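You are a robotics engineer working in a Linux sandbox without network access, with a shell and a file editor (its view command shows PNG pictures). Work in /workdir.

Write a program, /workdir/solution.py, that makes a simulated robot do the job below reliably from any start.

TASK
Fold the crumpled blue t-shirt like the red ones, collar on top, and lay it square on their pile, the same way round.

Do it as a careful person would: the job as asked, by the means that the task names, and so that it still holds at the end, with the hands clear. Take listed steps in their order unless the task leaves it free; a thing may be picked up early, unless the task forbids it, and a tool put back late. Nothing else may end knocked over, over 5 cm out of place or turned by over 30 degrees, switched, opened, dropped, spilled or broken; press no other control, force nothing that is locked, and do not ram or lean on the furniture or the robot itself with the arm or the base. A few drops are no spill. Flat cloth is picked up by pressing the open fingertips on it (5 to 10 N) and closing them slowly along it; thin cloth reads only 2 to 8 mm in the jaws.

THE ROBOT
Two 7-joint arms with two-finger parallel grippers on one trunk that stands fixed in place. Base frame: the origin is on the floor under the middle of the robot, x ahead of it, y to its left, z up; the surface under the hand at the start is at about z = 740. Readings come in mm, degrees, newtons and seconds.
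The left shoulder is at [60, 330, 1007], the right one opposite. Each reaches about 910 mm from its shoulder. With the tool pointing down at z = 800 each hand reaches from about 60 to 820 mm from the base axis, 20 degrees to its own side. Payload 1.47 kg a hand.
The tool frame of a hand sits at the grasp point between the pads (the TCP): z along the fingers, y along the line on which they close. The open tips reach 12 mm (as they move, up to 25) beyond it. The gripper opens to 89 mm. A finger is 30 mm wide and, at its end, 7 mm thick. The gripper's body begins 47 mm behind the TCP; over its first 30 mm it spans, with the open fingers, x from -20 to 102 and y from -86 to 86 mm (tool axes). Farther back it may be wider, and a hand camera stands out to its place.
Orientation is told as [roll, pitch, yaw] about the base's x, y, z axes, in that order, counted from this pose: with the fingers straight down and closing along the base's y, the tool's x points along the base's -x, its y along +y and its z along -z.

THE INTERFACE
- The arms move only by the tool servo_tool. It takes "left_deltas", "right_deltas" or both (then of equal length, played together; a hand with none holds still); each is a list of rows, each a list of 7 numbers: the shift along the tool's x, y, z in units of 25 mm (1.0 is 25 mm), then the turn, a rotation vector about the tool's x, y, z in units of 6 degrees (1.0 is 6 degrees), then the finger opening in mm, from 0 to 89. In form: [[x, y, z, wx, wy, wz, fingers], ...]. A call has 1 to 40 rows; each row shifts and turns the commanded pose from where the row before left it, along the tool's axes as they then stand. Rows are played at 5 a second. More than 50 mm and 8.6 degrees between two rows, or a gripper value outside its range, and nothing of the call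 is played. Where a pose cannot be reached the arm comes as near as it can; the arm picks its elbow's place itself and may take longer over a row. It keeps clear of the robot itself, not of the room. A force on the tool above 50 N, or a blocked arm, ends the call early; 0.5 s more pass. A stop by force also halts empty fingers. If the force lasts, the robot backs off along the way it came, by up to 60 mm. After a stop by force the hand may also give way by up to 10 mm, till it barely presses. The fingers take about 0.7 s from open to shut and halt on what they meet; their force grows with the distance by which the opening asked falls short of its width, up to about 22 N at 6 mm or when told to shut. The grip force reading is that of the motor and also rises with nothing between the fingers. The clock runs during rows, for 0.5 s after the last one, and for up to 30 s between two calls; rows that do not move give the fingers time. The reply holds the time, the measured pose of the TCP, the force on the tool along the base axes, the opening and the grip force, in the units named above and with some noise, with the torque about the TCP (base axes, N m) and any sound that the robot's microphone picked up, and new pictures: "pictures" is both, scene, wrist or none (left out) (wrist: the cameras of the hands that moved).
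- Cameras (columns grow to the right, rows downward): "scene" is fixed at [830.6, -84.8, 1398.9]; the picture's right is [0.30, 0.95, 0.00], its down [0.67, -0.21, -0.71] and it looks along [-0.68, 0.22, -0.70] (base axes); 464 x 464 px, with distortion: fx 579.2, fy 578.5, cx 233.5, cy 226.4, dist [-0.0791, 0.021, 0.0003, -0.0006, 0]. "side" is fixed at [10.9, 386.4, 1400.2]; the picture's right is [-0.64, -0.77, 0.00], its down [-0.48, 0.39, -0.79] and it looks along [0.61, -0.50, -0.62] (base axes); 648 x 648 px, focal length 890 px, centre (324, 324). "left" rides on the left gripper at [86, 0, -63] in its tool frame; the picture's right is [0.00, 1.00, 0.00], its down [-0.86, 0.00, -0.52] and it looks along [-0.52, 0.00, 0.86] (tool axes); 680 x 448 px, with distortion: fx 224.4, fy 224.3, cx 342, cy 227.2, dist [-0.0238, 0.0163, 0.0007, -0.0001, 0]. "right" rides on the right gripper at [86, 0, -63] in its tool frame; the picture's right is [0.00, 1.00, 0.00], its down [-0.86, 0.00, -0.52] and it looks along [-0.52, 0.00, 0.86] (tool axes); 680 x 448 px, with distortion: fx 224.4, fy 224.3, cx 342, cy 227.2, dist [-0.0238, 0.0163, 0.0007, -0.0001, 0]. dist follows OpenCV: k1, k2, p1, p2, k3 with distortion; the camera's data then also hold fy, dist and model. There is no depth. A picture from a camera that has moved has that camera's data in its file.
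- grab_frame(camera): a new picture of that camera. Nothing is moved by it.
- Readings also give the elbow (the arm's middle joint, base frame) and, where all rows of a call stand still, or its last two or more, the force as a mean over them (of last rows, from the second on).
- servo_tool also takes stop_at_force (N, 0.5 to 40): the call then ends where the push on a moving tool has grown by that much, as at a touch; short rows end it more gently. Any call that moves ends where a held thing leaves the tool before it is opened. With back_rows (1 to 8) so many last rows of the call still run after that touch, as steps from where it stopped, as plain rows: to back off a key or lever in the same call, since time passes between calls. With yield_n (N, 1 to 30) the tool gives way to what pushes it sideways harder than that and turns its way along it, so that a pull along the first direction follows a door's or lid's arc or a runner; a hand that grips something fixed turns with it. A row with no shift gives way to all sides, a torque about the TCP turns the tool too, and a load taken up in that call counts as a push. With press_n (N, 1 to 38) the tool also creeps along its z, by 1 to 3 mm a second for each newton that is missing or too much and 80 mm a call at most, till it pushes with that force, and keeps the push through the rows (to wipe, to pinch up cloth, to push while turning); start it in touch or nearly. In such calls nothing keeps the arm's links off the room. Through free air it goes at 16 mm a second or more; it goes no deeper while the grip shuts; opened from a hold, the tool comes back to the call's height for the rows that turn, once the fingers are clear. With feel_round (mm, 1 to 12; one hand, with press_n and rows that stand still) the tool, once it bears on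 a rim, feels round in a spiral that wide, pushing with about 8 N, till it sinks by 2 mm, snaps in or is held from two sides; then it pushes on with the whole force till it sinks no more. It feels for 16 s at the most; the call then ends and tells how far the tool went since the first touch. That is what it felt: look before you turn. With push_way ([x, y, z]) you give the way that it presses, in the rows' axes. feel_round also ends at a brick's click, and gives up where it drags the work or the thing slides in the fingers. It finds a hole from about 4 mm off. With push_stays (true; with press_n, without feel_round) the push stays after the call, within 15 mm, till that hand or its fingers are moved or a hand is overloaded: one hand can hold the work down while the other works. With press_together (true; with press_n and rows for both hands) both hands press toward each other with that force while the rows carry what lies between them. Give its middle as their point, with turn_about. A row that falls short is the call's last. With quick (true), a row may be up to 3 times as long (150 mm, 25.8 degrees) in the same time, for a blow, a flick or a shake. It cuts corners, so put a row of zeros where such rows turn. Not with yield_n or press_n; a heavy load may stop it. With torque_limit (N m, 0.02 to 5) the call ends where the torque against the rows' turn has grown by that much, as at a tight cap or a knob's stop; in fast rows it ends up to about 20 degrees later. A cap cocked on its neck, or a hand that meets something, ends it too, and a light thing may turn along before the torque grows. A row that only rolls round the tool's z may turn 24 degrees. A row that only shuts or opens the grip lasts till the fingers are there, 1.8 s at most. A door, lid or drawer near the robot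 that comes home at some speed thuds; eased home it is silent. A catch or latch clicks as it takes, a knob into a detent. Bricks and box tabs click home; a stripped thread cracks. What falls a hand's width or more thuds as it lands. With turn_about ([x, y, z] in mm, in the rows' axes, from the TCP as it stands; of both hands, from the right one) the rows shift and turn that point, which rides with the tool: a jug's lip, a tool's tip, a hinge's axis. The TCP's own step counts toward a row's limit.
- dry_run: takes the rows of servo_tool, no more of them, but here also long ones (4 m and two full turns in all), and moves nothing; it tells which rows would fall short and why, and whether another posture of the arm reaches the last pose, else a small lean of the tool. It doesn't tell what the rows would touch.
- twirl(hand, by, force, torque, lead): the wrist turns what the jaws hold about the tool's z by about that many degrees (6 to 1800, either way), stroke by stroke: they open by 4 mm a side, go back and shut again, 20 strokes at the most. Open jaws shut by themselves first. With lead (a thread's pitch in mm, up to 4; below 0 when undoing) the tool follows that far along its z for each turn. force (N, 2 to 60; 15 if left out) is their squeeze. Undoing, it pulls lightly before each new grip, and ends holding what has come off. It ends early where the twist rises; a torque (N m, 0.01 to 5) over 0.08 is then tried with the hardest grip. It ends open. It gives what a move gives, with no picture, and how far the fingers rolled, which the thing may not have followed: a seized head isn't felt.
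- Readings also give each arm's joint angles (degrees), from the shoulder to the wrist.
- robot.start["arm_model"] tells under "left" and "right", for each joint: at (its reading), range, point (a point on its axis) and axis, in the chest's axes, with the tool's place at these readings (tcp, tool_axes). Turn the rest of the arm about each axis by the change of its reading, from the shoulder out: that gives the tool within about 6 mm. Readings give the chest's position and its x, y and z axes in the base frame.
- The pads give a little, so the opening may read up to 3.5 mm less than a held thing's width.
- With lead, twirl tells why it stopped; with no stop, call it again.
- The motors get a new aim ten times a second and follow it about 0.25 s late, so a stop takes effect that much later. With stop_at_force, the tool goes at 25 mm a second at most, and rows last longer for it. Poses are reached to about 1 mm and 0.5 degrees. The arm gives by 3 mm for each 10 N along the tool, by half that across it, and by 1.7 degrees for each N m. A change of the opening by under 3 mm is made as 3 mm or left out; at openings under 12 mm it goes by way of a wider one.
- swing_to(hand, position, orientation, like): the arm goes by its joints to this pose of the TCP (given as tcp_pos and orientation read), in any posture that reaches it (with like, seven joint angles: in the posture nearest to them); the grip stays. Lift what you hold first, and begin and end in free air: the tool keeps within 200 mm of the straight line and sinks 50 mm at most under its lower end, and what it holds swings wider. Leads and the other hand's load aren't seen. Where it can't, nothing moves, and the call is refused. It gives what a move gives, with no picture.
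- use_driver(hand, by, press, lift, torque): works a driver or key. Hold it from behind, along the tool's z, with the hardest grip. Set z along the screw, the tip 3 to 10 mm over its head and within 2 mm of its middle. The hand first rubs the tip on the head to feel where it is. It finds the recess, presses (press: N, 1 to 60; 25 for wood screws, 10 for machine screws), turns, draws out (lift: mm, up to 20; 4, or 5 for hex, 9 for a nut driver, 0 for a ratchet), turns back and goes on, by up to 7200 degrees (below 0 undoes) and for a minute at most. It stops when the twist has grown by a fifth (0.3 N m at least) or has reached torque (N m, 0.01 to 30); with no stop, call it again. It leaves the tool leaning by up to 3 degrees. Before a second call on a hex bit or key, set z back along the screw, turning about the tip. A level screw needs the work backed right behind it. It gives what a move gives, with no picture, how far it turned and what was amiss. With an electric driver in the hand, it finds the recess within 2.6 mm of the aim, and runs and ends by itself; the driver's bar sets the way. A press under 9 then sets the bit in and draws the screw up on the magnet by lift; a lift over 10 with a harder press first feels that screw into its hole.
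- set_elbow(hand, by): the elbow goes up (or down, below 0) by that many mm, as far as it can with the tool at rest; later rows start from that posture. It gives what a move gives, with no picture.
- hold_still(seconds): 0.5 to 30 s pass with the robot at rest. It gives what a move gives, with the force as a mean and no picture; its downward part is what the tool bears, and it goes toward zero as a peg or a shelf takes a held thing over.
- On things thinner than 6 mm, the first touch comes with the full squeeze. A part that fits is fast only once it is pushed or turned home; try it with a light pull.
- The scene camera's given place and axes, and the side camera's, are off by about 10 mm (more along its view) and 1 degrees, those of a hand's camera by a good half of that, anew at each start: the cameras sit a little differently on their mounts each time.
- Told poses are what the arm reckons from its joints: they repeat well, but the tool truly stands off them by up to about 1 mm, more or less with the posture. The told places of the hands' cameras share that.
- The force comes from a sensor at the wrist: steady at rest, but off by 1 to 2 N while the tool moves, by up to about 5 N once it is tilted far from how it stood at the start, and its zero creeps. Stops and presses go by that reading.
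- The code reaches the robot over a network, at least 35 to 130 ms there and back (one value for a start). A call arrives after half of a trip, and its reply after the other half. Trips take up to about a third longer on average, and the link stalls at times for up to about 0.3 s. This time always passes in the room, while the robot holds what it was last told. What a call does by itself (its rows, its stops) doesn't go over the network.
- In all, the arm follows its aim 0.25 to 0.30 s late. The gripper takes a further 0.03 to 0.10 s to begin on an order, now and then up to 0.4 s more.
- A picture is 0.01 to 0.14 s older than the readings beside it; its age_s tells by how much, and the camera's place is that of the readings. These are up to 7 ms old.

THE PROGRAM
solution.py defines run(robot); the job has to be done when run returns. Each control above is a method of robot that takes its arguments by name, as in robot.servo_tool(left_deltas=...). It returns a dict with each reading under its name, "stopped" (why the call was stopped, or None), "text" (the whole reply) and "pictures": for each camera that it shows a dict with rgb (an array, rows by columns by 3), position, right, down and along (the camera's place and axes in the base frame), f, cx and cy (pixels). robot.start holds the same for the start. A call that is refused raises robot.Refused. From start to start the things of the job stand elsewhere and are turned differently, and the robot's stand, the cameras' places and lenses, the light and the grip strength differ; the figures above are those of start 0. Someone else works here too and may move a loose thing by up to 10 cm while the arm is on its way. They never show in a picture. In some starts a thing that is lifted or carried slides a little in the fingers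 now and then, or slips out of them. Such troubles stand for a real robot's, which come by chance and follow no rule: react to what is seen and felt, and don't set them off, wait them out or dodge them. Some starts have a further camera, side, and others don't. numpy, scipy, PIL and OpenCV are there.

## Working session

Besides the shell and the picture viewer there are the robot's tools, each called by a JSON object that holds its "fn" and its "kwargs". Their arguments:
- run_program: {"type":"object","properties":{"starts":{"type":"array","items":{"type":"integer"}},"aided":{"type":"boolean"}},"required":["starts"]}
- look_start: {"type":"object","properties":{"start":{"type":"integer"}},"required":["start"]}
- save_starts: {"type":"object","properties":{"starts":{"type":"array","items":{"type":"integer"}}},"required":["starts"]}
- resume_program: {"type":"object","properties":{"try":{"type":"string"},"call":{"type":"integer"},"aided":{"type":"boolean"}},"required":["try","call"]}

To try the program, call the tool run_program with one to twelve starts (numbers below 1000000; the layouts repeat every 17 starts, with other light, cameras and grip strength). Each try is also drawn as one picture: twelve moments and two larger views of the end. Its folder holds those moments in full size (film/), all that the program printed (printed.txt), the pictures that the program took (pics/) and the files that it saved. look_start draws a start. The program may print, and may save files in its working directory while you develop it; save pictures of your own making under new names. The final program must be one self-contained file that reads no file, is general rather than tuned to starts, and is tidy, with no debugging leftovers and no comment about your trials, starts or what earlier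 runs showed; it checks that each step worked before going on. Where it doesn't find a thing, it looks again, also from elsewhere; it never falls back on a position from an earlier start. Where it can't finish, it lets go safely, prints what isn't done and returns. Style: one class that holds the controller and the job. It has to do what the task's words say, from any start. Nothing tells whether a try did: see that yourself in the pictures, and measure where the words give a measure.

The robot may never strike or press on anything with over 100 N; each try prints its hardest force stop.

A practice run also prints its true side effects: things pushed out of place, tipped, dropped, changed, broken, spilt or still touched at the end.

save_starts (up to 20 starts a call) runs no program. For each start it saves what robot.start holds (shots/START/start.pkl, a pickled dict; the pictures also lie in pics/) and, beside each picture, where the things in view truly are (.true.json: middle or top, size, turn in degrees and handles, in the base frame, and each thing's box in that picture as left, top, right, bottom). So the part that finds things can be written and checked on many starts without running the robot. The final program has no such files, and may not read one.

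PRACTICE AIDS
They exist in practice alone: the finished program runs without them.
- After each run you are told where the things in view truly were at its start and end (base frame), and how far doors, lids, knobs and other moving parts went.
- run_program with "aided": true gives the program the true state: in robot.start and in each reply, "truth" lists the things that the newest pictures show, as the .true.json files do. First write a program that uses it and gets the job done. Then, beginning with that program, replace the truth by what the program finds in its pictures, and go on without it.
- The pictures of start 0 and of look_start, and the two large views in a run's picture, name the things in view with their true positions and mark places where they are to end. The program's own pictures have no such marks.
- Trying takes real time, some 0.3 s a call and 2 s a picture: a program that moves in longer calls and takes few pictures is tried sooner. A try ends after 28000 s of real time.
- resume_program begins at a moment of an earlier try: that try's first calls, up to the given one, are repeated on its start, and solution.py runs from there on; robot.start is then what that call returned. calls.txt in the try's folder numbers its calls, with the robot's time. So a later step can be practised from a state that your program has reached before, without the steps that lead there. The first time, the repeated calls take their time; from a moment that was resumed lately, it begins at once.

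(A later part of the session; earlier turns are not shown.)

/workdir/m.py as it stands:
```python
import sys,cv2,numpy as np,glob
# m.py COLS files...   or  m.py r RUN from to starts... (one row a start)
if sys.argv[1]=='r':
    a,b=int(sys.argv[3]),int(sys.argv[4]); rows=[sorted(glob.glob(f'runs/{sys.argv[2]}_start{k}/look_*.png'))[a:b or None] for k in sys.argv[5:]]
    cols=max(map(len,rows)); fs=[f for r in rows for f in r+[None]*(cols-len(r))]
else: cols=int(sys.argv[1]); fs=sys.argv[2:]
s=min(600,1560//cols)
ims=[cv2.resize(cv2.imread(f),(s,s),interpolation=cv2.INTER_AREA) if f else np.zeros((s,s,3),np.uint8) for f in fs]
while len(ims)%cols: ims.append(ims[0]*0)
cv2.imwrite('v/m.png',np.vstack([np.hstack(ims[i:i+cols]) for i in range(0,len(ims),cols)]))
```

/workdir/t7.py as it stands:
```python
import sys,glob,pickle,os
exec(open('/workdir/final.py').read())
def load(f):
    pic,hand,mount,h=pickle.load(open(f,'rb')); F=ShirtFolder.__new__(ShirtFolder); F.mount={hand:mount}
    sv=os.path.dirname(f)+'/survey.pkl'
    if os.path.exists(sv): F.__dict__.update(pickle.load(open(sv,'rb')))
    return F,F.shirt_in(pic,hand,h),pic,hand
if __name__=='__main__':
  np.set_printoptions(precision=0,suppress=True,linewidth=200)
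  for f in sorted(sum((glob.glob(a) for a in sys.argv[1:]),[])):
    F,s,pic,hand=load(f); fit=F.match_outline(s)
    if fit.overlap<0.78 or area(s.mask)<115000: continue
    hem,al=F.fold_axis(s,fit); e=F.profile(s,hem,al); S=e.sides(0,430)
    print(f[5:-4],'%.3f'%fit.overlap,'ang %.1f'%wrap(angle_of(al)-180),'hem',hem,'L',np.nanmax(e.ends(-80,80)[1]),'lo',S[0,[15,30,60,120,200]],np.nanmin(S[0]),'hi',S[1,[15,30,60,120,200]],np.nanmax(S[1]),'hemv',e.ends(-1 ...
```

```bash
cd /workdir && cat src/e_fold.py; cat src/dev.py; cat mk.sh; cat ed.py; cat mock.py
```

```text
    # ------------------------------------------------------------------ folding

    def arc(self, hand, start, end, shares, height, lean, dodge=(0, 0)):
        """Poses on the low arc along which a gripped edge is turned over, ending at that height."""
        top = 0.35 * np.linalg.norm(end - start)
        return [self.reaching(hand, start + share * (end - start), top * (4 * share * (1 - share)) ** 0.9 + height * share ** 0.5,
                              self.aim[hand][3], lean + share * np.array(dodge)) for share in shares]

    def stroke_off(self, hand, onward, length):
        """Poses with which the fingers open and stroke the gripped edge flat."""
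        return [self.shifted(hand, np.r_[on * onward, up], 30)
                for on, up in ((8, 0), (14, 0), (length - 15, 1), (length, 10), (length, 70))]

    @staticmethod
    def slip_off(pose):
        """Poses with which the leaning fingers open and draw back along themselves."""
        back = -tool_frame(pose)[1][:, 2]
        return [np.r_[pose[:3] + off * back + [0, 0, up], pose[3:6], 26] for off, up in ((2, 4), (6, 6), (35, 6), (60, 25))]

    def fold_axis(self, shirt):
        """Middle of the flat shirt's hem and the way from there to the middle of its collar."""
        fit = self.match_outline(shirt)
        edges = self.profile(shirt, fit.hem, fit.along)
        waist = edges.at(140, np.median(edges.sides(100, 180).mean(0)))
        top = np.interp(np.abs(np.arange(-120, 121)), *np.array(HALF_OUTLINE[:2:-1]).T[::-1])
        offset = min(range(-35, 36), key=lambda u: np.std(edges.ends(u - 120, u + 120)[1] - top))
        along = unit(edges.at(LENGTH, offset) - waist)
        return waist + along * np.median(self.profile(shirt, waist - 140 * along, along).ends(-90, 90)[0] - 140), along

    def side_spots(self, shirt, flat, hem, along, near, sleeve_first):
        """Spots on the parts of the near hand's side that still stick out, each with the end of its fold.

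        The near hand takes the sleeve and the other one the hem; where that is too far, the near hand takes them in turn.
        """
        far, side = OTHER[near], -SIDE[near]
        out = side * left_of(along)
        breadth, whole = (ndimage.maximum_filter1d(side * self.profile(each, hem, along).sides(0, 400)[int(side > 0)], 25)
                          for each in (shirt, flat))

        def spot_at(v, **posture):
            spot = self.spot(hem + v * along + breadth[v] * out, out, **posture)
            spot.end = hem + v * along + (self.pile.width + BEND + spot.depth - max(breadth[v], whole[v])) * out
            return spot

        spots = {}
        if breadth[270:335].max() > self.pile.width / 2 + 40:
            widest = ndimage.uniform_filter1d(breadth, 30)[270:335] - 0.15 * np.arange(65)
            spots[near] = spot_at(270 + int(widest.argmax()), tilt=16, ease=3)
        if breadth[20:100].max() > self.pile.width / 2 + 30:
            corners = (spot_at(v, swing=-30 * SIDE[far]) for v in range(22, 76, 6))
            corner = next((spot for spot in corners if self.grip_posture(far, spot)), None)
            if corner is not None:
                spots[far] = corner
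            elif not (spots and sleeve_first):
                spots[near] = spot_at(ALONE, ease=3)
        return spots

    def turn_in(self, spots, near, height):
        """Turn the spots over onto the shirt's back and slip the fingers out, one hand after the other."""
        if not self.pinch(spots):
            return
        first = OTHER[near] if OTHER[near] in spots else near
        ways = {}
        for hand, spot in spots.items():
            facing = way(self.aim[hand][3])
            lean = facing * (self.aim[hand][4:6] @ facing)
            dodge = -spot.out * max(0, ONWARD + lean @ spot.out) if hand == first else (-16, 26 * SIDE[hand])
            ways[hand] = self.arc(hand, spot.edge - spot.depth * spot.out, spot.end, (0.15, 0.5, 0.82, 1),
                                  height + 8 if hand != first else height if hand == near else 14, lean, dodge)
        if not (self.carry(ways, GENTLE) and self.go({first: self.slip_off(self.aim[first])}, **STEADY)) or len(spots) == 1:
            return
        aside = self.parked(first) + [0, 50 * SIDE[first], 0, 0, 0, 0, 0]
        self.go({first: [self.shifted(first, [0, 200 * SIDE[first], 110]), aside]}, **FAST)
        laid = self.reaching(near, spots[near].end, height, self.aim[near][3], -ONWARD * spots[near].out - (16, 0))
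        if self.carry({near: [laid]}):
            self.go({near: self.slip_off(laid)}, **GENTLE)

    def strip_frame(self, shirt, hem, along):
        """The frame set anew on the middle line and the end of the folded shirt."""
        edges = self.profile(shirt, hem, along)
        first = int(np.median(edges.ends(-55, 55)[0]))
        middles = edges.sides(first + 20, max(edges.ends(-80, 80)[1].max() - 45, first + 60)).mean(0)
        slope, offset = np.polyfit(first + 20 + np.arange(len(middles)), middles, 1)
        return edges.at(first, offset + slope * first), unit(along + slope * left_of(along))

    def fold_sides(self, flat):
        """Fold both sides over the back. Gives the shirt as it then lies and its frame; None if that went wrong."""
        shirt, (hem, along) = flat, self.fold_axis(flat)
        for near, height in zip(('right', 'left')[::self.free_side], (15, 22)):
            for turn in range(4):
                spots = self.side_spots(shirt, flat, hem, along, near, turn % 2 == ORDER)
                if not spots:
                    break
                self.turn_in(spots, near, height)
                self.put_down()
                shirt = self.look(hem + along * LENGTH / 2, 6)
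                if self.lies_ready(shirt, self.slack):
                    flat, (hem, along) = shirt, self.fold_axis(shirt)
        hem, along = self.strip_frame(shirt, hem, along)
        edges = self.profile(shirt, hem, along)
        widths = np.diff(edges.sides(30, 380), axis=0) - self.pile.width
        faults = [widths.max() - 36, -6 - widths.max(), -45 - widths.min(), abs(edges.ends(-80, 80)[1].max() - LENGTH) - 30]
        return (shirt, hem, along) if max(faults) < self.slack else None

    def fold_in_half(self, shirt, hem, along):
        """Draw the shirt within easy reach and bring its shoulders over to the hem, so that the collar lies on top.

        Gives the middle of the fold and the way from there to the collar; None if that went wrong.
        """
        for _ in range(3):
            edges = self.profile(shirt, hem, along)
            length = edges.ends(-80, 80)[1].max()
            corners = np.median(edges.sides(length - 70, length - 45), 1) + [INSET, -INSET]
            spots = {hand: self.spot(edges.at(edges.ends(u - 12, u + 12)[1].max(), u), along, depth=DEPTH,
                                     heading=90 * SIDE[hand], tilt=-4, ease=4) for hand, u in zip(SIDE, corners)}
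            if np.diff(corners)[0] > 120 and self.pinch(spots, DEPTH + 17):
                break
            self.let_go()
            shirt = self.look(hem + along * LENGTH / 2, 8)
            hem, along = self.strip_frame(shirt, hem, along)
        else:
            return None
        draw = max(0, hem[0] - 640)
        top = self.pile.length + 7
        overlap = 2 * top + 30 - length
        starts, ends, ways = {}, {}, {}
        for hand, spot in spots.items():
            grip = spot.edge - spot.depth * along
            starts[hand] = grip + draw * along
            ends[hand] = starts[hand] + (length - overlap - 8 - 2 * (grip - hem) @ along) * along
            lean = np.array([0, 8 * SIDE[hand]])
            ways[hand] = [self.reaching(hand, point, 16, self.aim[hand][3], lean) for point in (grip, starts[hand])]
            ways[hand] += self.arc(hand, starts[hand], ends[hand], (0.15, 0.4, 0.6), 17, lean)
        if not self.carry(ways, GENTLE, pictures='wrist'):
            return None
        expected = self.spot(hem + draw * along, -along)
        seen = [edge for edge in (self.find_edge(hand, expected, 50) for hand in SIDE) if edge is not None]
        shift = np.mean(seen, 0) - expected.edge if seen else 0
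        if not self.carry({hand: self.arc(hand, starts[hand], ends[hand] + shift, (0.82, 1), 17, np.array([0, 8 * side]))
                           for hand, side in SIDE.items()}, GENTLE):
            return None
        self.go({hand: self.stroke_off(hand, -along, 60) for hand in SIDE}, **GENTLE)
        return expected.edge + shift + (top - overlap) * along, -along

    def untidiness(self, shirt, middle, along):
        """How far the folded shirt's edges and print are from those of a shirt of the pile that lay at middle."""
        if not shirt.face_up:
            return np.inf
        half_length, half_width = self.pile.length / 2 + 4, self.pile.width / 2 + 2
        edges = self.profile(shirt, middle - half_length * along, along)
        sides = np.abs(edges.sides(28, 2 * half_length - 45))
        outline = np.abs((shirt.rim - middle) @ np.array([along, left_of(along)]).T).max(0)
        return max(*(outline - [half_length, half_width]), half_width - np.median(sides, 1).min(),
                   (sides.max(1) - np.median(sides, 1)).max(), half_width - sides.min() - 10,
                   edges.ends(-60, 60)[0].max(), 2 * half_length - edges.ends(-80, 80)[1].max(),
                   abs((shirt.mark - middle) @ left_of(along)))

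    # ------------------------------------------------------------------ laying it on the pile

    def push_pile(self, target, lean):
        """Slide the pile sideways over the table with both fingertips of the nearer hand, leaning back from it."""
        hand = 'left' if self.free_side < 0 else 'right'
        ahead = np.array([0, np.sign(target[1] - self.pile.centre[1])])
        behind = -(self.pile.width / 2 + 21) * ahead

        def at(point, height):
            return self.reaching(hand, point + behind, height, angle_of(-ahead), -lean * ahead, 89)

        self.unwind()
        start = self.pile.centre - 25 * ahead
        if self.go({hand: [self.clear_of_table(hand, 200), at(start, 200), at(start, 110)]}, **FAST):
            self.go({hand: [at(start, 10), at(start, -6)]}, step=20, turn=8, stop_at_force=8)
            if self.aim[hand][2] < TABLE + 10 and self.go({hand: [at(target, -6)]}, step=20, turn=8):
                self.pile.mark.centre = self.pile.mark.centre + target - self.pile.centre
                self.pile.centre = target
        self.go({hand: [self.shifted(hand, np.r_[-20 * ahead, up]) for up in (0, 130)]}, **STEADY)

    def carry_to_pile(self, shirt, fold, along):
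        """Carry the folded shirt by its sides near the collar, which keeps the loose ends shut. True if it got there."""
        for _ in range(3):
            edges = self.profile(shirt, fold, along)
            length = edges.ends(-80, 80)[1].max()
            hang = length - 78
            spots = {hand: self.spot(edges.at(hang, side * (side * edges.sides(hang - 12, hang + 12)).max()),
                                     side * left_of(along), depth=40, thick=15, heading=0, ease=4)
                     for hand, side in SIDE.items()}
            if self.pinch(spots, width=64):
                break
            self.let_go()
            shirt = self.look(shirt.centre, 14)
            fold, along = self.strip_frame(shirt, fold, along)
        else:
            return False
        grips = {hand: (spot.edge - spot.depth * spot.out - fold) @ left_of(along) + 4 * SIDE[hand]
                 for hand, spot in spots.items()}

        def ways(origin, turn, stations, tilt=8):
            return {hand: [self.reaching(hand, origin + v * way(turn) + grips[hand] * left_of(way(turn)), height, turn,
                                         30 * side * left_of(way(turn)) - tilt * way(turn))
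                           for v, height in stations] for hand, side in SIDE.items()}

        def target():
            return self.pile.centre + (3 - length / 2) * way(self.pile.angle), self.pile.angle

        if not (self.carry(ways(fold, angle_of(along), [(hang - 10, 60), (hang - 70, 170), (30, 270)]), GENTLE)
                and self.carry(ways(*target(), [(max(-65, 250 - target()[0][0]), 270)], 14), pictures='wrist')):
            return False
        for hand in SIDE:
            self.follow_pile(self.now['pictures'][hand], hand, 14)
        if not self.carry(ways(*target(), [(-8, hang + 55), (hang / 2, hang / 2 + 52), (hang, 58)]), GENTLE):
            return False
        aside = np.r_[left_of(way(self.pile.angle)), 0]
        return self.go({hand: [self.shifted(hand, side * out * aside + [0, 0, up], 24)
                               for out, up in ((2, 0), (4, 0), (35, 6), (55, 60))] for hand, side in SIDE.items()}, **GENTLE)

    def lies_on_pile(self, slack=0):
        """Whether the shirt lies neat and square on the pile, with hardly any red showing round it."""
        picture, hand = self.picture_of(self.pile.centre)
        shirt = self.shirt_in(picture, hand, 58)
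        if shirt is None:
            return False
        bare = self.colours(picture, hand, GRID, 34).red & ~ndimage.maximum_filter(shirt.mask, 27)
        bare &= (self.off_pile(GRID) < 120) & (GRID[..., 0] > self.table_edge + 30)
        return area(bare) < 800 and self.untidiness(shirt, self.pile.centre, way(self.pile.angle)) < 21 + slack

    def lay_on_pile(self, fold, along, last):
        """Lay the folded shirt on the pile if it is neat, or open it again. True if it then lies well there.

        A pile that is too far for both hands is slid nearer and then back to its place.
        """
        shirt = self.look(fold + along * self.pile.length / 2, 14)
        fold, along = self.strip_frame(shirt, fold, along)
        edges = self.profile(shirt, fold, along)
        middle = edges.at(edges.ends(-80, 80)[1].max() / 2, 0)
        if not last and self.untidiness(shirt, middle, along) > 15 + self.slack:
            self.lay_by_tips(self.shoulder_spots(edges, along, 150))
            return False
        guesses = [(0, 0), (0, 120), (0, -120), (-120, 0)]
        self.find_pile([self.pile.centre + shift for shift in guesses])
        home = self.pile.centre
        too_far = np.linalg.norm(home - SHOULDER['left' if self.free_side > 0 else 'right'][:2]) > 925
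        if too_far:
            self.push_pile(np.array([max(home[0] - 45, self.table_edge + 125), middle[1] - 255 * self.free_side]), 0)
            self.find_pile([self.pile.centre + shift for shift in guesses])
        done = self.carry_to_pile(shirt, fold, along)
        self.put_down()
        done = done and self.lies_on_pile()
        if too_far:
            self.push_pile(home, 18)
            if np.linalg.norm(self.pile.centre - home) > 30:
                raise RuntimeError('the pile could not be slid back to its place')
            done = done and self.lies_on_pile(20)
        return done

    def run(self):
        try:
            point = self.survey()
            for attempt in range(ATTEMPTS):
                self.slack = 2.5 * attempt
                strip = self.fold_sides(self.spread(point))
                folded = strip and self.fold_in_half(*strip)
                if folded and self.lay_on_pile(*folded, last=attempt == ATTEMPTS - 1):
                    return
                self.put_down()
                point = self.place()
            print('Not done: the shirt does not lie neatly folded on the pile')
        except (RuntimeError, self.robot.Refused) as reason:
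            print('Not done:', reason)
            self.put_down()


BEND, ONWARD, ALONE, ORDER, INSET, DEPTH = 10, 35, 70, 1, 15, 38


def run(robot):
    ShirtFolder(robot).run()

# ---- development wrapper
import os, time, pickle, traceback
np.set_printoptions(legacy='1.25', suppress=True, precision=1)
def log(*a):
    with open('log.txt','a') as f: print(*a,file=f)
I=lambda v:','.join('%.0f'%a for a in np.ravel(v))
def startno(): return int(os.getcwd().split('start')[-1].split('_')[0])
LIMIT=1e9
class Enough(Exception): pass
class Spy:
    film=True
    def __init__(s,r,n=0): s.r=r; s.start=r.start; s.Refused=r.Refused; s.n=n; s.t0=time.time(); s.last=s.moved=r.start
    def __getattr__(s,name):
        def f(**kw):
            if s.film and name=='servo_tool' and 'pictures' not in kw and not kw.get('quick') and (len(kw.get('left_deltas') or kw['right_deltas'])>3 and any(kw[k][-1][6]==0 for k in kw if 'deltas' in k)): kw['pictures']='both' if 'stop_at_force' in kw else 'wrist'
            if s.moved['clock']>LIMIT: raise Enough()
            L=getattr(s.r,name)(**kw); s.n+=1; s.last=L
            if s.film and name=='servo_tool':
                for k,p in (L.get('pictures') or {}).items():
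                    cv2.imwrite('c%03d_%s.jpg'%(s.n,k[:2]),p['rgb'][:,:,::-1]); pickle.dump({a:b for a,b in p.items() if a!='rgb'},open('c%03d_%s.cam'%(s.n,k[:2]),'wb'))
            if name=='servo_tool':
                log('%d t=%.1f re=%.0f n%d'%(s.n,L['clock'],time.time()-s.t0,len(kw.get('left_deltas') or kw['right_deltas'])),*['%s %s o%s F%s w%.1f|'%(h[0],I(L[h+'_tcp_pos']),I(L[h+'_orientation']),I(L[h+'_wrist_force']),L[h+'_gripper_width']) for h in SIDE if h+'_deltas' in kw],(L['stopped'] or '')[:40 if 'as was asked' in (L['stopped'] or '') else 400],*['!!'+l[:170] for l in L['text'].split(chr(10)) if 'short' in l or 'could not' in l or 'sound' in l or 'heard' in l])
            if name!='grab_frame': s.moved=L
            if name in('grab_frame','swing_to'): log('  J',name,s.n,I(s.moved['left_joint angles']),'|',I(s.moved['right_joint angles']))
            return L
        return f
def show(x):
    if isinstance(x,SimpleNamespace): return '('+' '.join(k+'='+show(v) for k,v in vars(x).items() if k not in('mask','rim','thick','swing','tilt','depth','heading','ease','mark'))+')'
    if isinstance(x,dict): return ' '.join(str(k)[:1]+':'+show(v) for k,v in x.items()) if 'rgb' not in x else 'pic'
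    if isinstance(x,(tuple,list)): return '['+' '.join(show(v) for v in x)+']'
    if isinstance(x,np.ndarray): return ','.join('%.3g'%a for a in x.ravel()[:8])
    if isinstance(x,(float,np.floating)): return '%.3g'%x
    return str(x)
def trace(name,args=False):
    g=getattr(ShirtFolder,name); static=isinstance(ShirtFolder.__dict__[name],staticmethod)
    def f(*a,**k):
        if args: log('>>',name,show(a[1:]) if name in('pinch','push_pile','trail') else show(a[2:]),show(k))
        r=g(*a,**k)
        if not args: log('  =',name,show(r))
        return r
    setattr(ShirtFolder,name,staticmethod(f) if static else f)
def snap(F,picture,hand,height,centre,tag=''):
    rgb=picture['rgb']; s=np.arange(300,-300,-1.0); P=np.stack(np.meshgrid(centre[0]+s,centre[1]+s,indexing='ij'),-1)
    px=project(remounted(picture,F.mount[hand]),np.concatenate([P,np.full((600,600,1),TABLE+height)],-1)).astype(np.float32)
    o=cv2.remap(rgb,px,None,cv2.INTER_CUBIC)[:,:,::-1].copy()
    for d in range(-3,4):
        x=round(centre[0]/100)*100+d*100; v=int(centre[0]+300-x); cv2.line(o,(0,v),(8,v),(0,0,255)); cv2.putText(o,'%d'%x,(9,v+4),0,0.45,(0,0,255))
        y=round(centre[1]/100)*100+d*100; u=int(centre[1]+300-y); cv2.line(o,(u,600),(u,592),(0,0,255)); cv2.putText(o,'%d'%y,(u-12,590),0,0.45,(0,0,255))
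    cv2.putText(o,'%s c%d %s'%(os.path.basename(os.getcwd()),F.robot.n,tag),(50,20),0,0.6,(0,255,255),2)
    cv2.imwrite('look_%03d.png'%F.robot.n,o)
_shirt_in=ShirtFolder.shirt_in
def shirt_in(F,picture,hand,height=4):
    r=_shirt_in(F,picture,hand,height)
    if r is not None and F.robot.n:
        snap(F,picture,hand,height,(r.rim.min(0)+r.rim.max(0))/2); log('  = shirt',F.robot.n,show(r),'area',area(r.mask))
        pickle.dump((dict(picture),hand,F.mount[hand],height),open('look_%03d.pkl'%F.robot.n,'wb'))
        for t in F.robot.last.get('truth') or []:
            if 'blue' in t['name']: log('   TRUTH',np.array(t['own_corners']+[t['neck']]).astype(int).tolist(),t['lies_open'],t['top_z'])
    return r
ShirtFolder.shirt_in=shirt_in
for n_ in('match_outline','pile_in','print_in','edge_in','find_edge','lies_ready','fold_axis','strip_frame','untidiness','lies_on_pile','fold_in_half'): trace(n_)
for n_ in('trail','fetch','pinch','lay_on_pile','lay_by_tips','lay_by_hem','push_pile','fold_sides'): trace(n_,True)
def resumed(robot,n):
    """a folder at a later moment: survey results and camera mounts come from the earlier try"""
    F=ShirtFolder(Spy(robot,n)); F.__dict__.update(pickle.load(open('/workdir/v/survey_%d.pkl'%startno(),'rb')))
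    for h in SIDE:
        w=robot.start[h+'_gripper_width']; F.aim[h][6]=0 if w<15 else min(89,w)
    return F
_survey=ShirtFolder.survey
def survey(F):
    r=_survey(F); d={k:v for k,v in vars(F).items() if k not in('robot','now','aim')}; log('survey',show({k[:1]:v for k,v in d.items()}))
    try: pickle.dump(d,open('survey.pkl','wb'))
    except Exception as e: log(e)
    return r
ShirtFolder.survey=survey
def truth_now(F,h,tag):
    L=F.robot.grab_frame(camera=h); cv2.imwrite('side_%s.png'%tag,L['pictures'][h]['rgb'][::-1,::-1,::-1])
    for t in L.get('truth') or []:
        if 'blue' in t['name']: log('   SIDE',tag,t['lies_open'],t['top_z'],t['corners'])
def side_view(F,tag):
    P=F.pile.centre+[0,215]
    F.go({'left':[F.reaching('left',P,200,90,(0,30),89),F.reaching('left',P,45,90,(0,30),89)]},**FAST) if False else None
    F.go({'right':[F.clear_of_table('right',220),F.reaching('right',F.pile.centre+[-40,-120],300,0,(0,0),89)],'left':[F.clear_of_table('left',220),F.reaching('left',P,150,90,(0,25),89),F.reaching('left',P,50,90,(0,25),89)]},**FAST)
    truth_now(F,'left',tag)
def after(F): pass
def run(robot):
    try:
        F=ShirtFolder(Spy(robot)); F.run(); after(F)
    except Enough: log('ENOUGH')
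    except Exception: log(traceback.format_exc())
#!/bin/bash
cd /workdir; cat src/[a-e]_*.py > final.py; cat final.py src/dev.py $1 > solution.py
def sub(f,a,b,n=1):
    s=open(f).read(); assert s.count(a)>=1,(f,a); s=s.replace(a,b) if n==0 else s.replace(a,b,n); open(f,'w').write(s)
def cut(f,a,b,new):
    s=open(f).read(); i=s.index(a); j=s.index(b,i) if b else len(s); open(f,'w').write(s[:i]+new+s[j:])
A,B,C,D,E='src/a_head.py','src/b_ctrl.py','src/c_see.py','src/d_spread.py','src/e_fold.py'
import sys,pickle,os,shutil,types
shutil.rmtree('/tmp/mock_start0',ignore_errors=True); os.makedirs('/tmp/mock_start0'); os.chdir('/tmp/mock_start0')
exec(open('/workdir/solution.py').read())
sys.path.insert(0,'/workdir'); import lib
PILES=[(425,-295),(525,-344),(375,-345),(525,-725),(425,-395),(425,-245),(425,-345),(475,-394),(475,-245),(525,-145),(425,-295),(575,-394),(475,-394),(425,-245),(525,-444),(375,-295),(375,-395)]
HEAP=[(519,114),(622,49),(490,-12),(608,-337),(516,24),(405,157),(509,73),(545,34),(571,84),(572,182),(544,131),(597,-15),(579,14),(513,89),(604,-123),(468,123),(457,-44)]
def body(s,h):
    p,R=s.p[h],s.R[h]; z=R[:,2]; w=p-247*z; d=SHOULDER[h]-w; j=w+76*unit(d-(d@z)*z); L=min(np.linalg.norm(j-SHOULDER[h]),648); e=unit(j-SHOULDER[h])
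    a=(298**2-351**2+L*L)/(2*L); el=SHOULDER[h]+a*e+np.sqrt(max(298**2-a*a,0))*unit([0,0,1]-e[2]*e)
    seg=lambda a,b,r,n=12:np.c_[np.linspace(a,b,n),np.full(n,r)]
    g=20+s.g[h]/2
    return np.vstack([seg(p-100*z,w,45),seg(w,j,48,4),seg(j,el,48,20),seg(el,SHOULDER[h],60),seg(p+R@[0,-g,-62],p+R@[0,g,-62],22,6),seg(p+R@[0,0,-66],p+R@[85,0,-66],24,6),seg(p,p-60*z,15,3)])
def clear(s):
    a,b=body(s,'left'),body(s,'right'); D=np.linalg.norm(a[:,None,:3]-b[None,:,:3],axis=-1)-a[:,None,3]-b[None,:,3]
    N=['hand']*12+['off']*4+['fore']*20+['upper']*12+['body']*6+['cam']*6+['fing']*3; i,j=np.unravel_index(D.argmin(),D.shape)
    if os.environ.get('V') and D.min()<float(os.environ['V']): print(s.stage,'%.1f'%s.t,round(D.min()),N[i],N[j],*['%s %s lean %s'%(h[0],I(s.p[h]),I(np.degrees(np.arcsin(-s.R[h][:2,2])))) for h in SIDE])
    return D.min()
class Mock:
    class Refused(Exception): pass
    def __init__(s,k):
        st=pickle.load(open(f'/workdir/shots/{k}/start.pkl','rb')); s.pile=np.array(PILES[k],float); s.t=0; s.start=st
        s.p={h:np.array(st[h+'_tcp_pos']) for h in SIDE}; s.R={h:lib.rpy(*st[h+'_orientation']) for h in SIDE}; s.g={h:89 for h in SIDE}
        s.psi={h:180*np.sign(SIDE[h]*st[h+'_joint angles'][6]) for h in SIDE}
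        s.shape=np.array(HEAP[k])+np.array([(-45,125),(60,70),(112,-87),(-50,-85),(-110,0)]); s.lemon=None; s.notes=set(); s.cl={}; s.stage=''
    def pic(s,h):
        R=s.R[h]; p=dict(position=s.p[h]+R@CAMERA,right=R@[0,1,0],down=R@[-.857,0,-.515],along=R@[-.515,0,.857],f=224.,cx=340.,cy=224.)
        im=np.full((448,680,3),(190,110,60),np.uint8)
        def poly(P,z,c):
            P=np.array(P,float); Q=np.concatenate([np.linspace(a,b,60) for a,b in zip(P,np.roll(P,-1,0))]); d=np.c_[Q,np.full(len(Q),z)]-p['position']
            zz=np.maximum(d@p['along'],20); uv=np.c_[d@p['right']/zz*224+340,d@p['down']/zz*224+224]
            cv2.fillPoly(im,[np.round(uv*8).astype(np.int32)],c,shift=3)
        xe=s.pile[0]-200; poly([(xe,-1200),(xe,1200),(xe+800,1200),(xe+800,-1200)],740,(170,170,160))
        poly(s.pile+[(-107,-93),(-107,93),(107,93),(107,-93)],774,(150,50,30)); el=np.array([way(a)*[27,40] for a in range(0,360,20)])
        poly(s.pile+[-58,0]+el,781,(220,180,20)); poly(s.shape,744+s.__dict__.get('z',0),(30,80,140))
        if s.lemon is not None: poly(s.lemon+el,744+s.z,(220,180,20))
        p['rgb']=im; return p
    def reply(s,cams=(),stopped=None):
        L=dict(clock=s.t,stopped=stopped,text='',pictures={h:s.pic(h) for h in cams})
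        for h in SIDE:
            low=s.p[h][2]+24.5*s.R[h][2,2]<760
            L.update({h+'_tcp_pos':s.p[h].tolist(),h+'_orientation':lib.torpy(s.R[h]).tolist(),h+'_wrist_force':[0,-SIDE[h]*2*bool(stopped),6*low],h+'_gripper_width':max(s.g[h],4),h+'_joint angles':[0.]*6+[SIDE[h]*(s.psi[h]-angle_of(s.p[h]-SHOULDER[h]))]})
        return L
    def grab_frame(s,camera): return dict(pictures=s.reply([camera])['pictures'])
    def servo_tool(s,pictures=None,quick=False,stop_at_force=None,press_n=None,**kw):
        hs=[h for h in SIDE if h+'_deltas' in kw]; n=len(kw[hs[0]+'_deltas']); assert all(len(kw[h+'_deltas'])==n for h in hs) and n<=40
        stopped=None
        for i in range(n):
            for h in hs:
                r=np.array(kw[h+'_deltas'][i]); m=3 if quick else 1
                assert np.linalg.norm(r[:3])*25<=50*m and np.linalg.norm(r[3:6])*6<=8.6*m and 0<=r[6]<=89,(r,quick)
                a=angle_of(s.R[h][:,0]); s.p[h]=s.p[h]+s.R[h]@r[:3]*25; s.R[h]=s.R[h]@Rotation.from_rotvec(r[3:6]*6,degrees=True).as_matrix(); s.g[h]=r[6]; s.psi[h]+=wrap(angle_of(s.R[h][:,0])-a)
                d=lib.wristd(h,s.p[h],s.R[h]); tw=s.psi[h]-angle_of(s.p[h]-SHOULDER[h])
                if d>646: s.notes.add(f'{s.stage}:{h} far{int(d//10*10)}')
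                if abs(tw)>140 and s.t>4: s.notes.add(f'{s.stage}:{h} twist{int(tw//10*10)}')
                if s.R[h][2,2]>-.64: s.notes.add(f'{s.stage}:{h} lean>50')
            s.t+=.2
            c=clear(s); s.cl[s.stage]=min(s.cl.get(s.stage,999),round(c))
            if stop_at_force and np.linalg.norm(s.p['left']-s.p['right'])>275: stopped='force'; break
        s.t+=.6; return s.reply(hs if pictures else (),stopped)
def hook(name,fn):
    g=getattr(ShirtFolder,name)
    def f(F,*a,**k):
        M.stage=name; r=g(F,*a,**k); fn(F); M.stage='after '+name; return r
    setattr(ShirtFolder,name,f)
def place(F,P): return np.array([F.collar_x+432,F.middle])+np.array(P,float)*[-1,1]
def h1(F):
    c=F.line()[0]; M.shape=np.array([c[0],c[1]-215])+np.array([(-130,-30),(175,25),(150,260),(-150,230)])
def h2(F): M.shape=place(F,OUTLINE)
_to=ShirtFolder.turn_in
def to(F,spots,near,height):
    M.stage='turn_in'; _to(F,spots,near,height); M.stage='after turn_in'
    H=M.__dict__.setdefault('H',{h:[157,1] for h in SIDE})
    for sp in spots.values():
        if (F.collar_x+432-sp.edge[0])<200: H[near][0]=88
        else: H[near][1]=0
    def half(h,sg): return [(v,sg*u) for v,u in [(0,H[h][0]),(230,H[h][0])]+([(252,157),(252,195),(330,228),(392,145)] if H[h][1] else [(252,90),(412,92)])+[(432,49)]]
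    M.shape=place(F,half('left',1)+[(424,0)]+half('right',-1)[::-1])
ShirtFolder.turn_in=to
_pp=ShirtFolder.push_pile
def pp(F,target,lean):
    M.stage='push'; _pp(F,target,lean); M.stage='after push'
    if lean: M.shape=M.shape+target-M.pile; M.lemon=M.lemon+target-M.pile
    M.pile=np.array(target)
ShirtFolder.push_pile=pp
def h4(F): M.shape=place(F,[(180,-90),(180,90),(-20,90),(-40,49),(-32,0),(-40,-49),(-20,-90)]); M.lemon=place(F,[125,0]); M.z=10; d=[F.collar_x+432-640,0]; M.shape-=d; M.lemon-=d
def h5(F): d=M.pile-(M.shape.min(0)+M.shape.max(0))/2; M.shape=M.shape+d; M.lemon=M.lemon+d; M.z=52
for n,f in(('lay_by_tips',h1),('lay_by_hem',h2),('fold_sides',lambda F:0),('fold_in_half',h4),('carry_to_pile',h5)): hook(n,f)
ShirtFolder.calibrate=lambda *a:True
for k in map(int,sys.argv[1:]):
    M=Mock(k); open('log.txt','w'); run(M); print(open('log.txt').read().partition('Traceback')[2],end=''); print(k,round(M.t),sorted(M.notes),{k:v for k,v in M.cl.items() if v<70})
```

```bash
cd /workdir && ./mk.sh v1.py && V=25 python3 mock.py 3 2>&1 | head -60; cat /tmp/mock_start0/log.txt | cut -c1-220 | head -120; cat t12.py
```

```text
lay_by_tips 17.0 -8 cam fore l 405,-232,1258 lean -16,27 r 655,-288,1258 lean -22,-2
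lay_by_tips 17.2 1 cam fore l 406,-209,1241 lean -13,22 r 656,-263,1240 lean -20,-2
lay_by_tips 17.4 11 cam fore l 407,-186,1223 lean -11,17 r 657,-238,1223 lean -18,-2
lay_by_tips 17.6 23 cam fore l 409,-163,1205 lean -8,12 r 658,-214,1205 lean -16,-3
Not done: the pile could not be slid back to its place
3 127 ['fold_in_half:left twist140', 'fold_in_half:left twist150'] {'lay_by_tips': -8, 'after lay_by_tips': 59, 'turn_in': 52, 'after turn_in': 44, 'carry_to_pile': 42}
1 t=2.6 re=0 n10 l 400,35,1024 o0,0,-180 F0,0,0 w89.0| r 484,-715,1188 o0,14,180 F0,0,0 w89.0| 
  J grab_frame 2 0,0,0,0,0,0,41 | 0,0,0,0,0,0,-42
  = print_in (centre=467,-725 angle=-89.1 area=3.5e+03)
  = pile_in (centre=525,-725 angle=1.83e-15 length=214 width=186)
  = edge_in 325
survey m:-215 p:(centre=525,-725 angle=1.83e-15 length=214 width=186) t:325 f:1 c:355 s:0
3 t=4.2 re=0 n5 l 400,155,1024 o0,0,180 F0,0,0 w89.0| r 544,-335,1188 o0,14,180 F0,0,0 w89.0| 
  J grab_frame 4 0,0,0,0,0,0,27 | 0,0,0,0,0,0,-1
  = print_in (centre=467,-725 angle=-89.9 area=3.52e+03)
  = shirt 4 (centre=606,-335 face_up=False whole=True) area 31016.0
  = match_outline (overlap=0.218 hem=389,-335 along=1,0)
  = lies_ready False
  = match_outline (overlap=0.218 hem=389,-335 along=1,0)
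>> lay_by_tips [True] 
>> pinch [l:(edge=563,-212 out=-0.321,0.947) r:(edge=719,-423 out=0.784,-0.621)] 
5 t=6.0 re=1 n6 l 562,-210,844 o12,0,-161 F0,0,0 w48.0| r 719,-423,841 o-4,0,-128 F0,0,0 w48.0| 
  = find_edge 563,-214
  = find_edge 717,-421
6 t=7.8 re=1 n6 l 562,-212,767 o12,0,-161 F0,0,6 w48.0| r 716,-421,764 o-4,0,-128 F0,0,6 w48.0| 
7 t=9.6 re=1 n6 l 570,-234,765 o12,0,-161 F0,0,6 w4.0| r 697,-406,765 o-4,0,-128 F0,0,6 w4.0| 
8 t=13.6 re=1 n17 l 506,-122,1248 o-0,26,135 F0,0,0 w4.0| r 574,-301,1246 o-0,6,-177 F0,0,0 w4.0| 
9 t=16.0 re=1 n34 l 491,-80,1248 o-0,26,135 F0,-2,0 w4.0| r 588,-343,1246 o1,9,-177 F0,2,0 w4.0| force
10 t=20.4 re=1 n19 l 421,127,904 o0,0,151 F0,0,0 w4.0| r 654,22,905 o0,2,-149 F0,0,0 w4.0| 
11 t=21.8 re=1 n4 l 421,127,974 o0,0,151 F0,0,0 w40.0| r 653,21,976 o0,6,-149 F0,0,0 w40.0| 
12 t=23.2 re=1 n4 l 400,155,1024 o0,0,180 F0,0,0 w89.0| r 515,-25,1188 o0,14,-180 F0,0,0 w89.0| 
  J grab_frame 13 0,0,0,0,0,0,27 | 0,0,0,0,0,0,34
  = print_in (centre=467,-725 angle=88.4 area=3.57e+03)
  = shirt 13 (centre=546,-20 face_up=False whole=True) area 77028.0
  = match_outline (overlap=0.537 hem=335,-65 along=0.978,0.208)
>> lay_by_hem [] 
>> pinch [l:(edge=710,-116 out=0.707,-0.707) r:(edge=406,-168 out=-0.707,-0.707) 54] 
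14 t=25.2 re=1 n7 l 719,-89,844 o4,40,96 F0,0,0 w54.0| r 406,-169,841 o-3,-0,135 F0,0,0 w54.0| 
  = find_edge 710,-115
  = find_edge 408,-166
15 t=27.0 re=1 n6 l 718,-88,768 o4,40,96 F0,0,6 w54.0| r 408,-166,764 o-3,0,135 F0,0,6 w54.0| 
16 t=28.8 re=1 n6 l 691,-90,767 o4,40,96 F0,0,6 w4.0| r 427,-147,764 o-3,0,135 F0,0,6 w4.0| 
17 t=32.8 re=1 n17 l 422,-94,1236 o8,9,171 F0,0,0 w4.0| r 425,-332,1235 o0,-0,-170 F0,0,0 w4.0| 
18 t=34.2 re=1 n10 l 422,-75,1236 o8,9,171 F0,-2,0 w4.0| r 425,-351,1235 o0,-0,-170 F0,2,0 w4.0| force
19 t=40.0 re=2 n26 l 748,-77,780 o-6,23,134 F0,0,6 w4.0| r 757,-348,776 o0,-0,-135 F0,0,6 w4.0| 
20 t=41.8 re=2 n6 l 781,-42,850 o-8,27,133 F0,0,0 w30.0| r 788,-382,848 o6,5,-135 F0,0,0 w30.0| 
21 t=43.6 re=2 n6 l 400,155,1024 o0,0,180 F0,0,0 w89.0| r 515,-215,1188 o0,14,-180 F0,0,0 w89.0| 
  J grab_frame 22 0,0,0,0,0,0,27 | 0,0,0,0,0,0,14
  = print_in (centre=467,-725 angle=89.2 area=3.56e+03)
  = shirt 22 (centre=569,-215 face_up=False whole=True) area 144228.0
  = match_outline (overlap=0.96 hem=786,-215 along=-1,-0.000275)
  = match_outline (overlap=0.96 hem=786,-215 along=-1,-0.000275)
  = fold_axis [787,-214 -1,-0.00199]
  = lies_ready True
>> fold_sides [] 
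  = match_outline (overlap=0.96 hem=786,-215 along=-1,-0.000275)
  = fold_axis [787,-214 -1,-0.00199]
>> pinch [r:(edge=717,-372 out=0.00199,-1 end=717,-278)] 
23 t=45.4 re=3 n6 l 400,155,1024 o0,0,180 F0,0,0 w89.0| r 717,-372,841 o-4,0,-180 F0,0,0 w48.0| 
  = find_edge 717,-372
24 t=47.2 re=3 n6 r 717,-372,764 o-4,0,-180 F0,0,6 w48.0| 
25 t=49.0 re=3 n6 r 717,-348,766 o-4,0,-180 F0,0,6 w4.0| 
26 t=51.0 re=3 n7 r 717,-264,775 o35,0,-180 F0,0,6 w4.0| 
27 t=52.4 re=3 n4 r 717,-230,849 o35,0,-180 F0,0,0 w26.0| 
28 t=54.0 re=3 n5 l 400,155,1024 o0,0,180 F0,0,0 w89.0| r 515,-215,1188 o-0,14,180 F0,0,0 w89.0| 
  J grab_frame 29 0,0,0,0,0,0,27 | 0,0,0,0,0,0,14
  = print_in (centre=467,-725 angle=88.9 area=3.55e+03)
  = shirt 29 (centre=557,-199 face_up=False whole=True) area 126804.0
  = match_outline (overlap=0.861 hem=786,-213 along=-1,-0.00274)
  = match_outline (overlap=0.861 hem=786,-213 along=-1,-0.00274)
  = fold_axis [786,-164 -0.993,-0.117]
  = lies_ready False
>> pinch [r:(edge=466,-443 out=0.00199,-1 end=466,-209)] 
30 t=55.8 re=4 n6 l 400,155,1024 o0,0,180 F0,0,0 w89.0| r 473,-443,844 o-4,16,180 F0,0,0 w48.0| 
  = find_edge 466,-442
31 t=57.6 re=4 n6 r 473,-442,767 o-4,16,180 F0,0,6 w48.0| 
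32 t=59.4 re=4 n6 r 473,-418,769 o-4,16,180 F0,0,6 w4.0| 
33 t=62.0 re=4 n10 r 460,-195,778 o36,15,-175 F0,0,6 w4.0| 
34 t=63.4 re=4 n4 r 444,-161,850 o36,15,-175 F0,0,0 w26.0| 
35 t=64.8 re=4 n4 l 400,155,1024 o0,0,180 F0,0,0 w89.0| r 515,-215,1188 o0,14,180 F0,0,0 w89.0| 
  J grab_frame 36 0,0,0,0,0,0,27 | 0,0,0,0,0,0,14
  = print_in (centre=467,-725 angle=88.9 area=3.55e+03)
  = shirt 36 (centre=571,-175 face_up=False whole=True) area 109968.0
  = match_outline (overlap=0.755 hem=787,-209 along=-1,0.0132)
  = lies_ready False
>> pinch [l:(edge=469,11 out=-0.00199,1 end=469,-221) r:(edge=765,-57.4 out=-0.00199,1 end=765,-149)] 
37 t=66.6 re=4 n6 l 475,11,844 o4,16,-179 F0,0,0 w48.0| r 757,-58,843 o4,12,-150 F0,0,0 w48.0| 
  = find_edge 469,11
  = find_edge 765,-58.4
38 t=68.4 re=4 n6 l 475,11,767 o4,16,-179 F0,0,6 w48.0| r 757,-59,767 o4,12,-150 F0,0,6 w48.0| 
39 t=70.2 re=5 n6 l 475,-13,769 o4,16,-179 F0,0,6 w4.0| r 769,-80,766 o4,12,-150 F0,0,6 w4.0| 
40 t=72.8 re=5 n10 l 456,-211,796 o29,31,-172 F0,0,0 w4.0| r 761,-163,780 o-27,26,-156 F0,0,0 w4.0| 
41 t=74.2 re=5 n4 r 751,-198,853 o-27,26,-156 F0,0,0 w26.0| 
42 t=76.2 re=5 n7 r 400,-635,1024 o-0,0,-180 F0,0,0 w89.0| 
43 t=78.0 re=5 n6 l 458,-229,789 o-22,26,175 F0,0,0 w4.0| 
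44 t=79.6 re=5 n5 l 432,-250,863 o-22,26,175 F0,0,0 w26.0| 
45 t=81.4 re=5 n6 l 400,155,1024 o-0,0,-180 F0,0,0 w89.0| r 515,-215,1188 o-0,14,180 F0,0,0 w89.0| 
  J grab_frame 46 0,0,0,0,0,0,27 | 0,0,0,0,0,0,14
  = print_in (centre=467,-725 angle=88.9 area=3.55e+03)
  = shirt 46 (centre=572,-215 face_up=False whole=True) area 76648.0
  = match_outline (overlap=0.532 hem=787,-215 along=-1,-0.000469)
  = lies_ready False
  = strip_frame [787,-215 -1,-9.25e-05]
>> pinch [l:(edge=363,-138 out=-1,-9.25e-05) r:(edge=362,-291 out=-1,-9.25e-05) 55] 
47 t=83.4 re=5 n7 l 372,-141,842 o3,-4,-90 F0,0,0 w55.0| r 371,-289,842 o-3,-4,90 F0,0,0 w55.0| 
  = find_edge 365,-138
  = find_edge 364,-291
48 t=85.2 re=5 n6 l 374,-141,765 o3,-4,-90 F0,0,6 w55.0| r 373,-289,765 o-3,-4,90 F0,0,6 w55.0| 
49 t=87.0 re=5 n6 l 402,-141,768 o3,-4,-90 F0,0,6 w4.0| r 401,-289,768 o-3,-4,90 F0,0,6 w4.0| 
50 t=90.8 re=5 n16 l 488,-135,910 o-0,-8,-90 F0,0,0 w4.0| r 488,-295,910 o-0,-8,90 F0,0,0 w4.0| 
  = find_edge None
  = find_edge None
51 t=93.0 re=5 n8 l 641,-134,784 o3,-11,-90 F0,0,6 w4.0| r 643,-295,783 o-0,-8,90 F0,0,6 w4.0| 
52 t=94.8 re=5 n6 l 697,-131,854 o13,-17,-92 F0,0,0 w30.0| r 703,-295,853 o-0,-8,90 F0,0,0 w30.0| 
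  = fold_in_half [460,-215 1,9.25e-05]
>> lay_on_pile [1,9.25e-05] l:False
53 t=96.6 re=5 n6 l 400,155,1024 o0,0,180 F0,0,0 w89.0| r 511,-215,1188 o0,14,180 F0,0,0 w89.0| 
  J grab_frame 54 0,0,0,0,0,0,27 | 0,0,0,0,0,0,14
  = print_in (centre=467,-725 angle=88.6 area=3.53e+03)
  = shirt 54 (centre=567,-215 face_up=True whole=True) area 39168.0
  = strip_frame [459,-215 1,-0.00119]
  = untidiness 5
55 t=98.4 re=6 n6 l 400,155,1024 o0,0,180 F0,0,0 w89.0| r 469,-725,1188 o0,14,180 F0,0,0 w89.0| 
  J grab_frame 56 0,0,0,0,0,0,27 | 0,0,0,0,0,0,-44
  = print_in (centre=466,-725 angle=-89.4 area=3.51e+03)
  = pile_in (centre=525,-725 angle=-4.52e-15 length=210 width=186)
from t7 import *
ims=[]
for f in sys.argv[1:]:
    F,s,pic,hand=load(f); F.slack=0; im=cv2.imread(f[:-3]+'png'); c=(s.rim.min(0)+s.rim.max(0))/2
    P=lambda p:(int(300-(p[1]-c[1])),int(300-(p[0]-c[0])))
    fit=F.match_outline(s); cv2.polylines(im,[np.array([P(fit.hem+v*fit.along+u*left_of(fit.along)) for v,u in OUTLINE])],True,(0,255,0),1)
    for how,sp in F.ways_to_lay(s,None,True):
        if sp and all(F.grip_posture(a,b) for a,b in sp.items()):
            for h,x in sp.items(): cv2.line(im,P(x.edge-x.depth*x.out),P(x.edge+22*x.out),(0,0,255) if h=='left' else (0,255,255),4)
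            cv2.putText(im,'%s %.2f'%(how,fit.overlap),(250,560),0,1,(0,0,255),2); break
    ims.append(cv2.resize(im,(390,390),interpolation=cv2.INTER_AREA))
while len(ims)%4: ims.append(ims[0]*0)
cv2.imwrite('v/m.png',np.vstack([np.hstack(ims[i:i+4]) for i in range(0,len(ims),4)]))
```

```bash
cd /workdir && ls shots/3 shots/3/pics; cat shots/3/pics/*scene*.true.json | head -c 2500
```

```text
shots/3:
pics
start.pkl

shots/3/pics:
000_left.json
000_left.png
000_left.true.json
000_right.json
000_right.png
000_right.true.json
000_scene.json
000_scene.png
000_scene.true.json
000_side.json
000_side.png
000_side.true.json
{"time_s": 0.0, "things": [{"name": "blue t-shirt", "centre": [608.0, -337.0, 766.0], "corners": [[495.0, -306.0, 745.0], [549.0, -418.0, 771.0], [711.0, -423.0, 747.0], [637.0, -226.0, 748.0]], "top_z": 813.0, "own_corners": [[626.0, -342.0, 741.0], [590.0, -286.0, 741.0], [566.0, -252.0, 745.0], [678.0, -407.0, 741.0]], "lies_open": 0.24, "neck": [602.0, -222.0, 741.0], "box": [13, 302, 209, 434]}]}
```

```bash
cd /workdir && python3 m.py 2 shots/3/pics/000_scene.png shots/3/pics/000_side.png shots/3/pics/000_left.png shots/3/pics/000_right.png
```

```text
(no output)
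```

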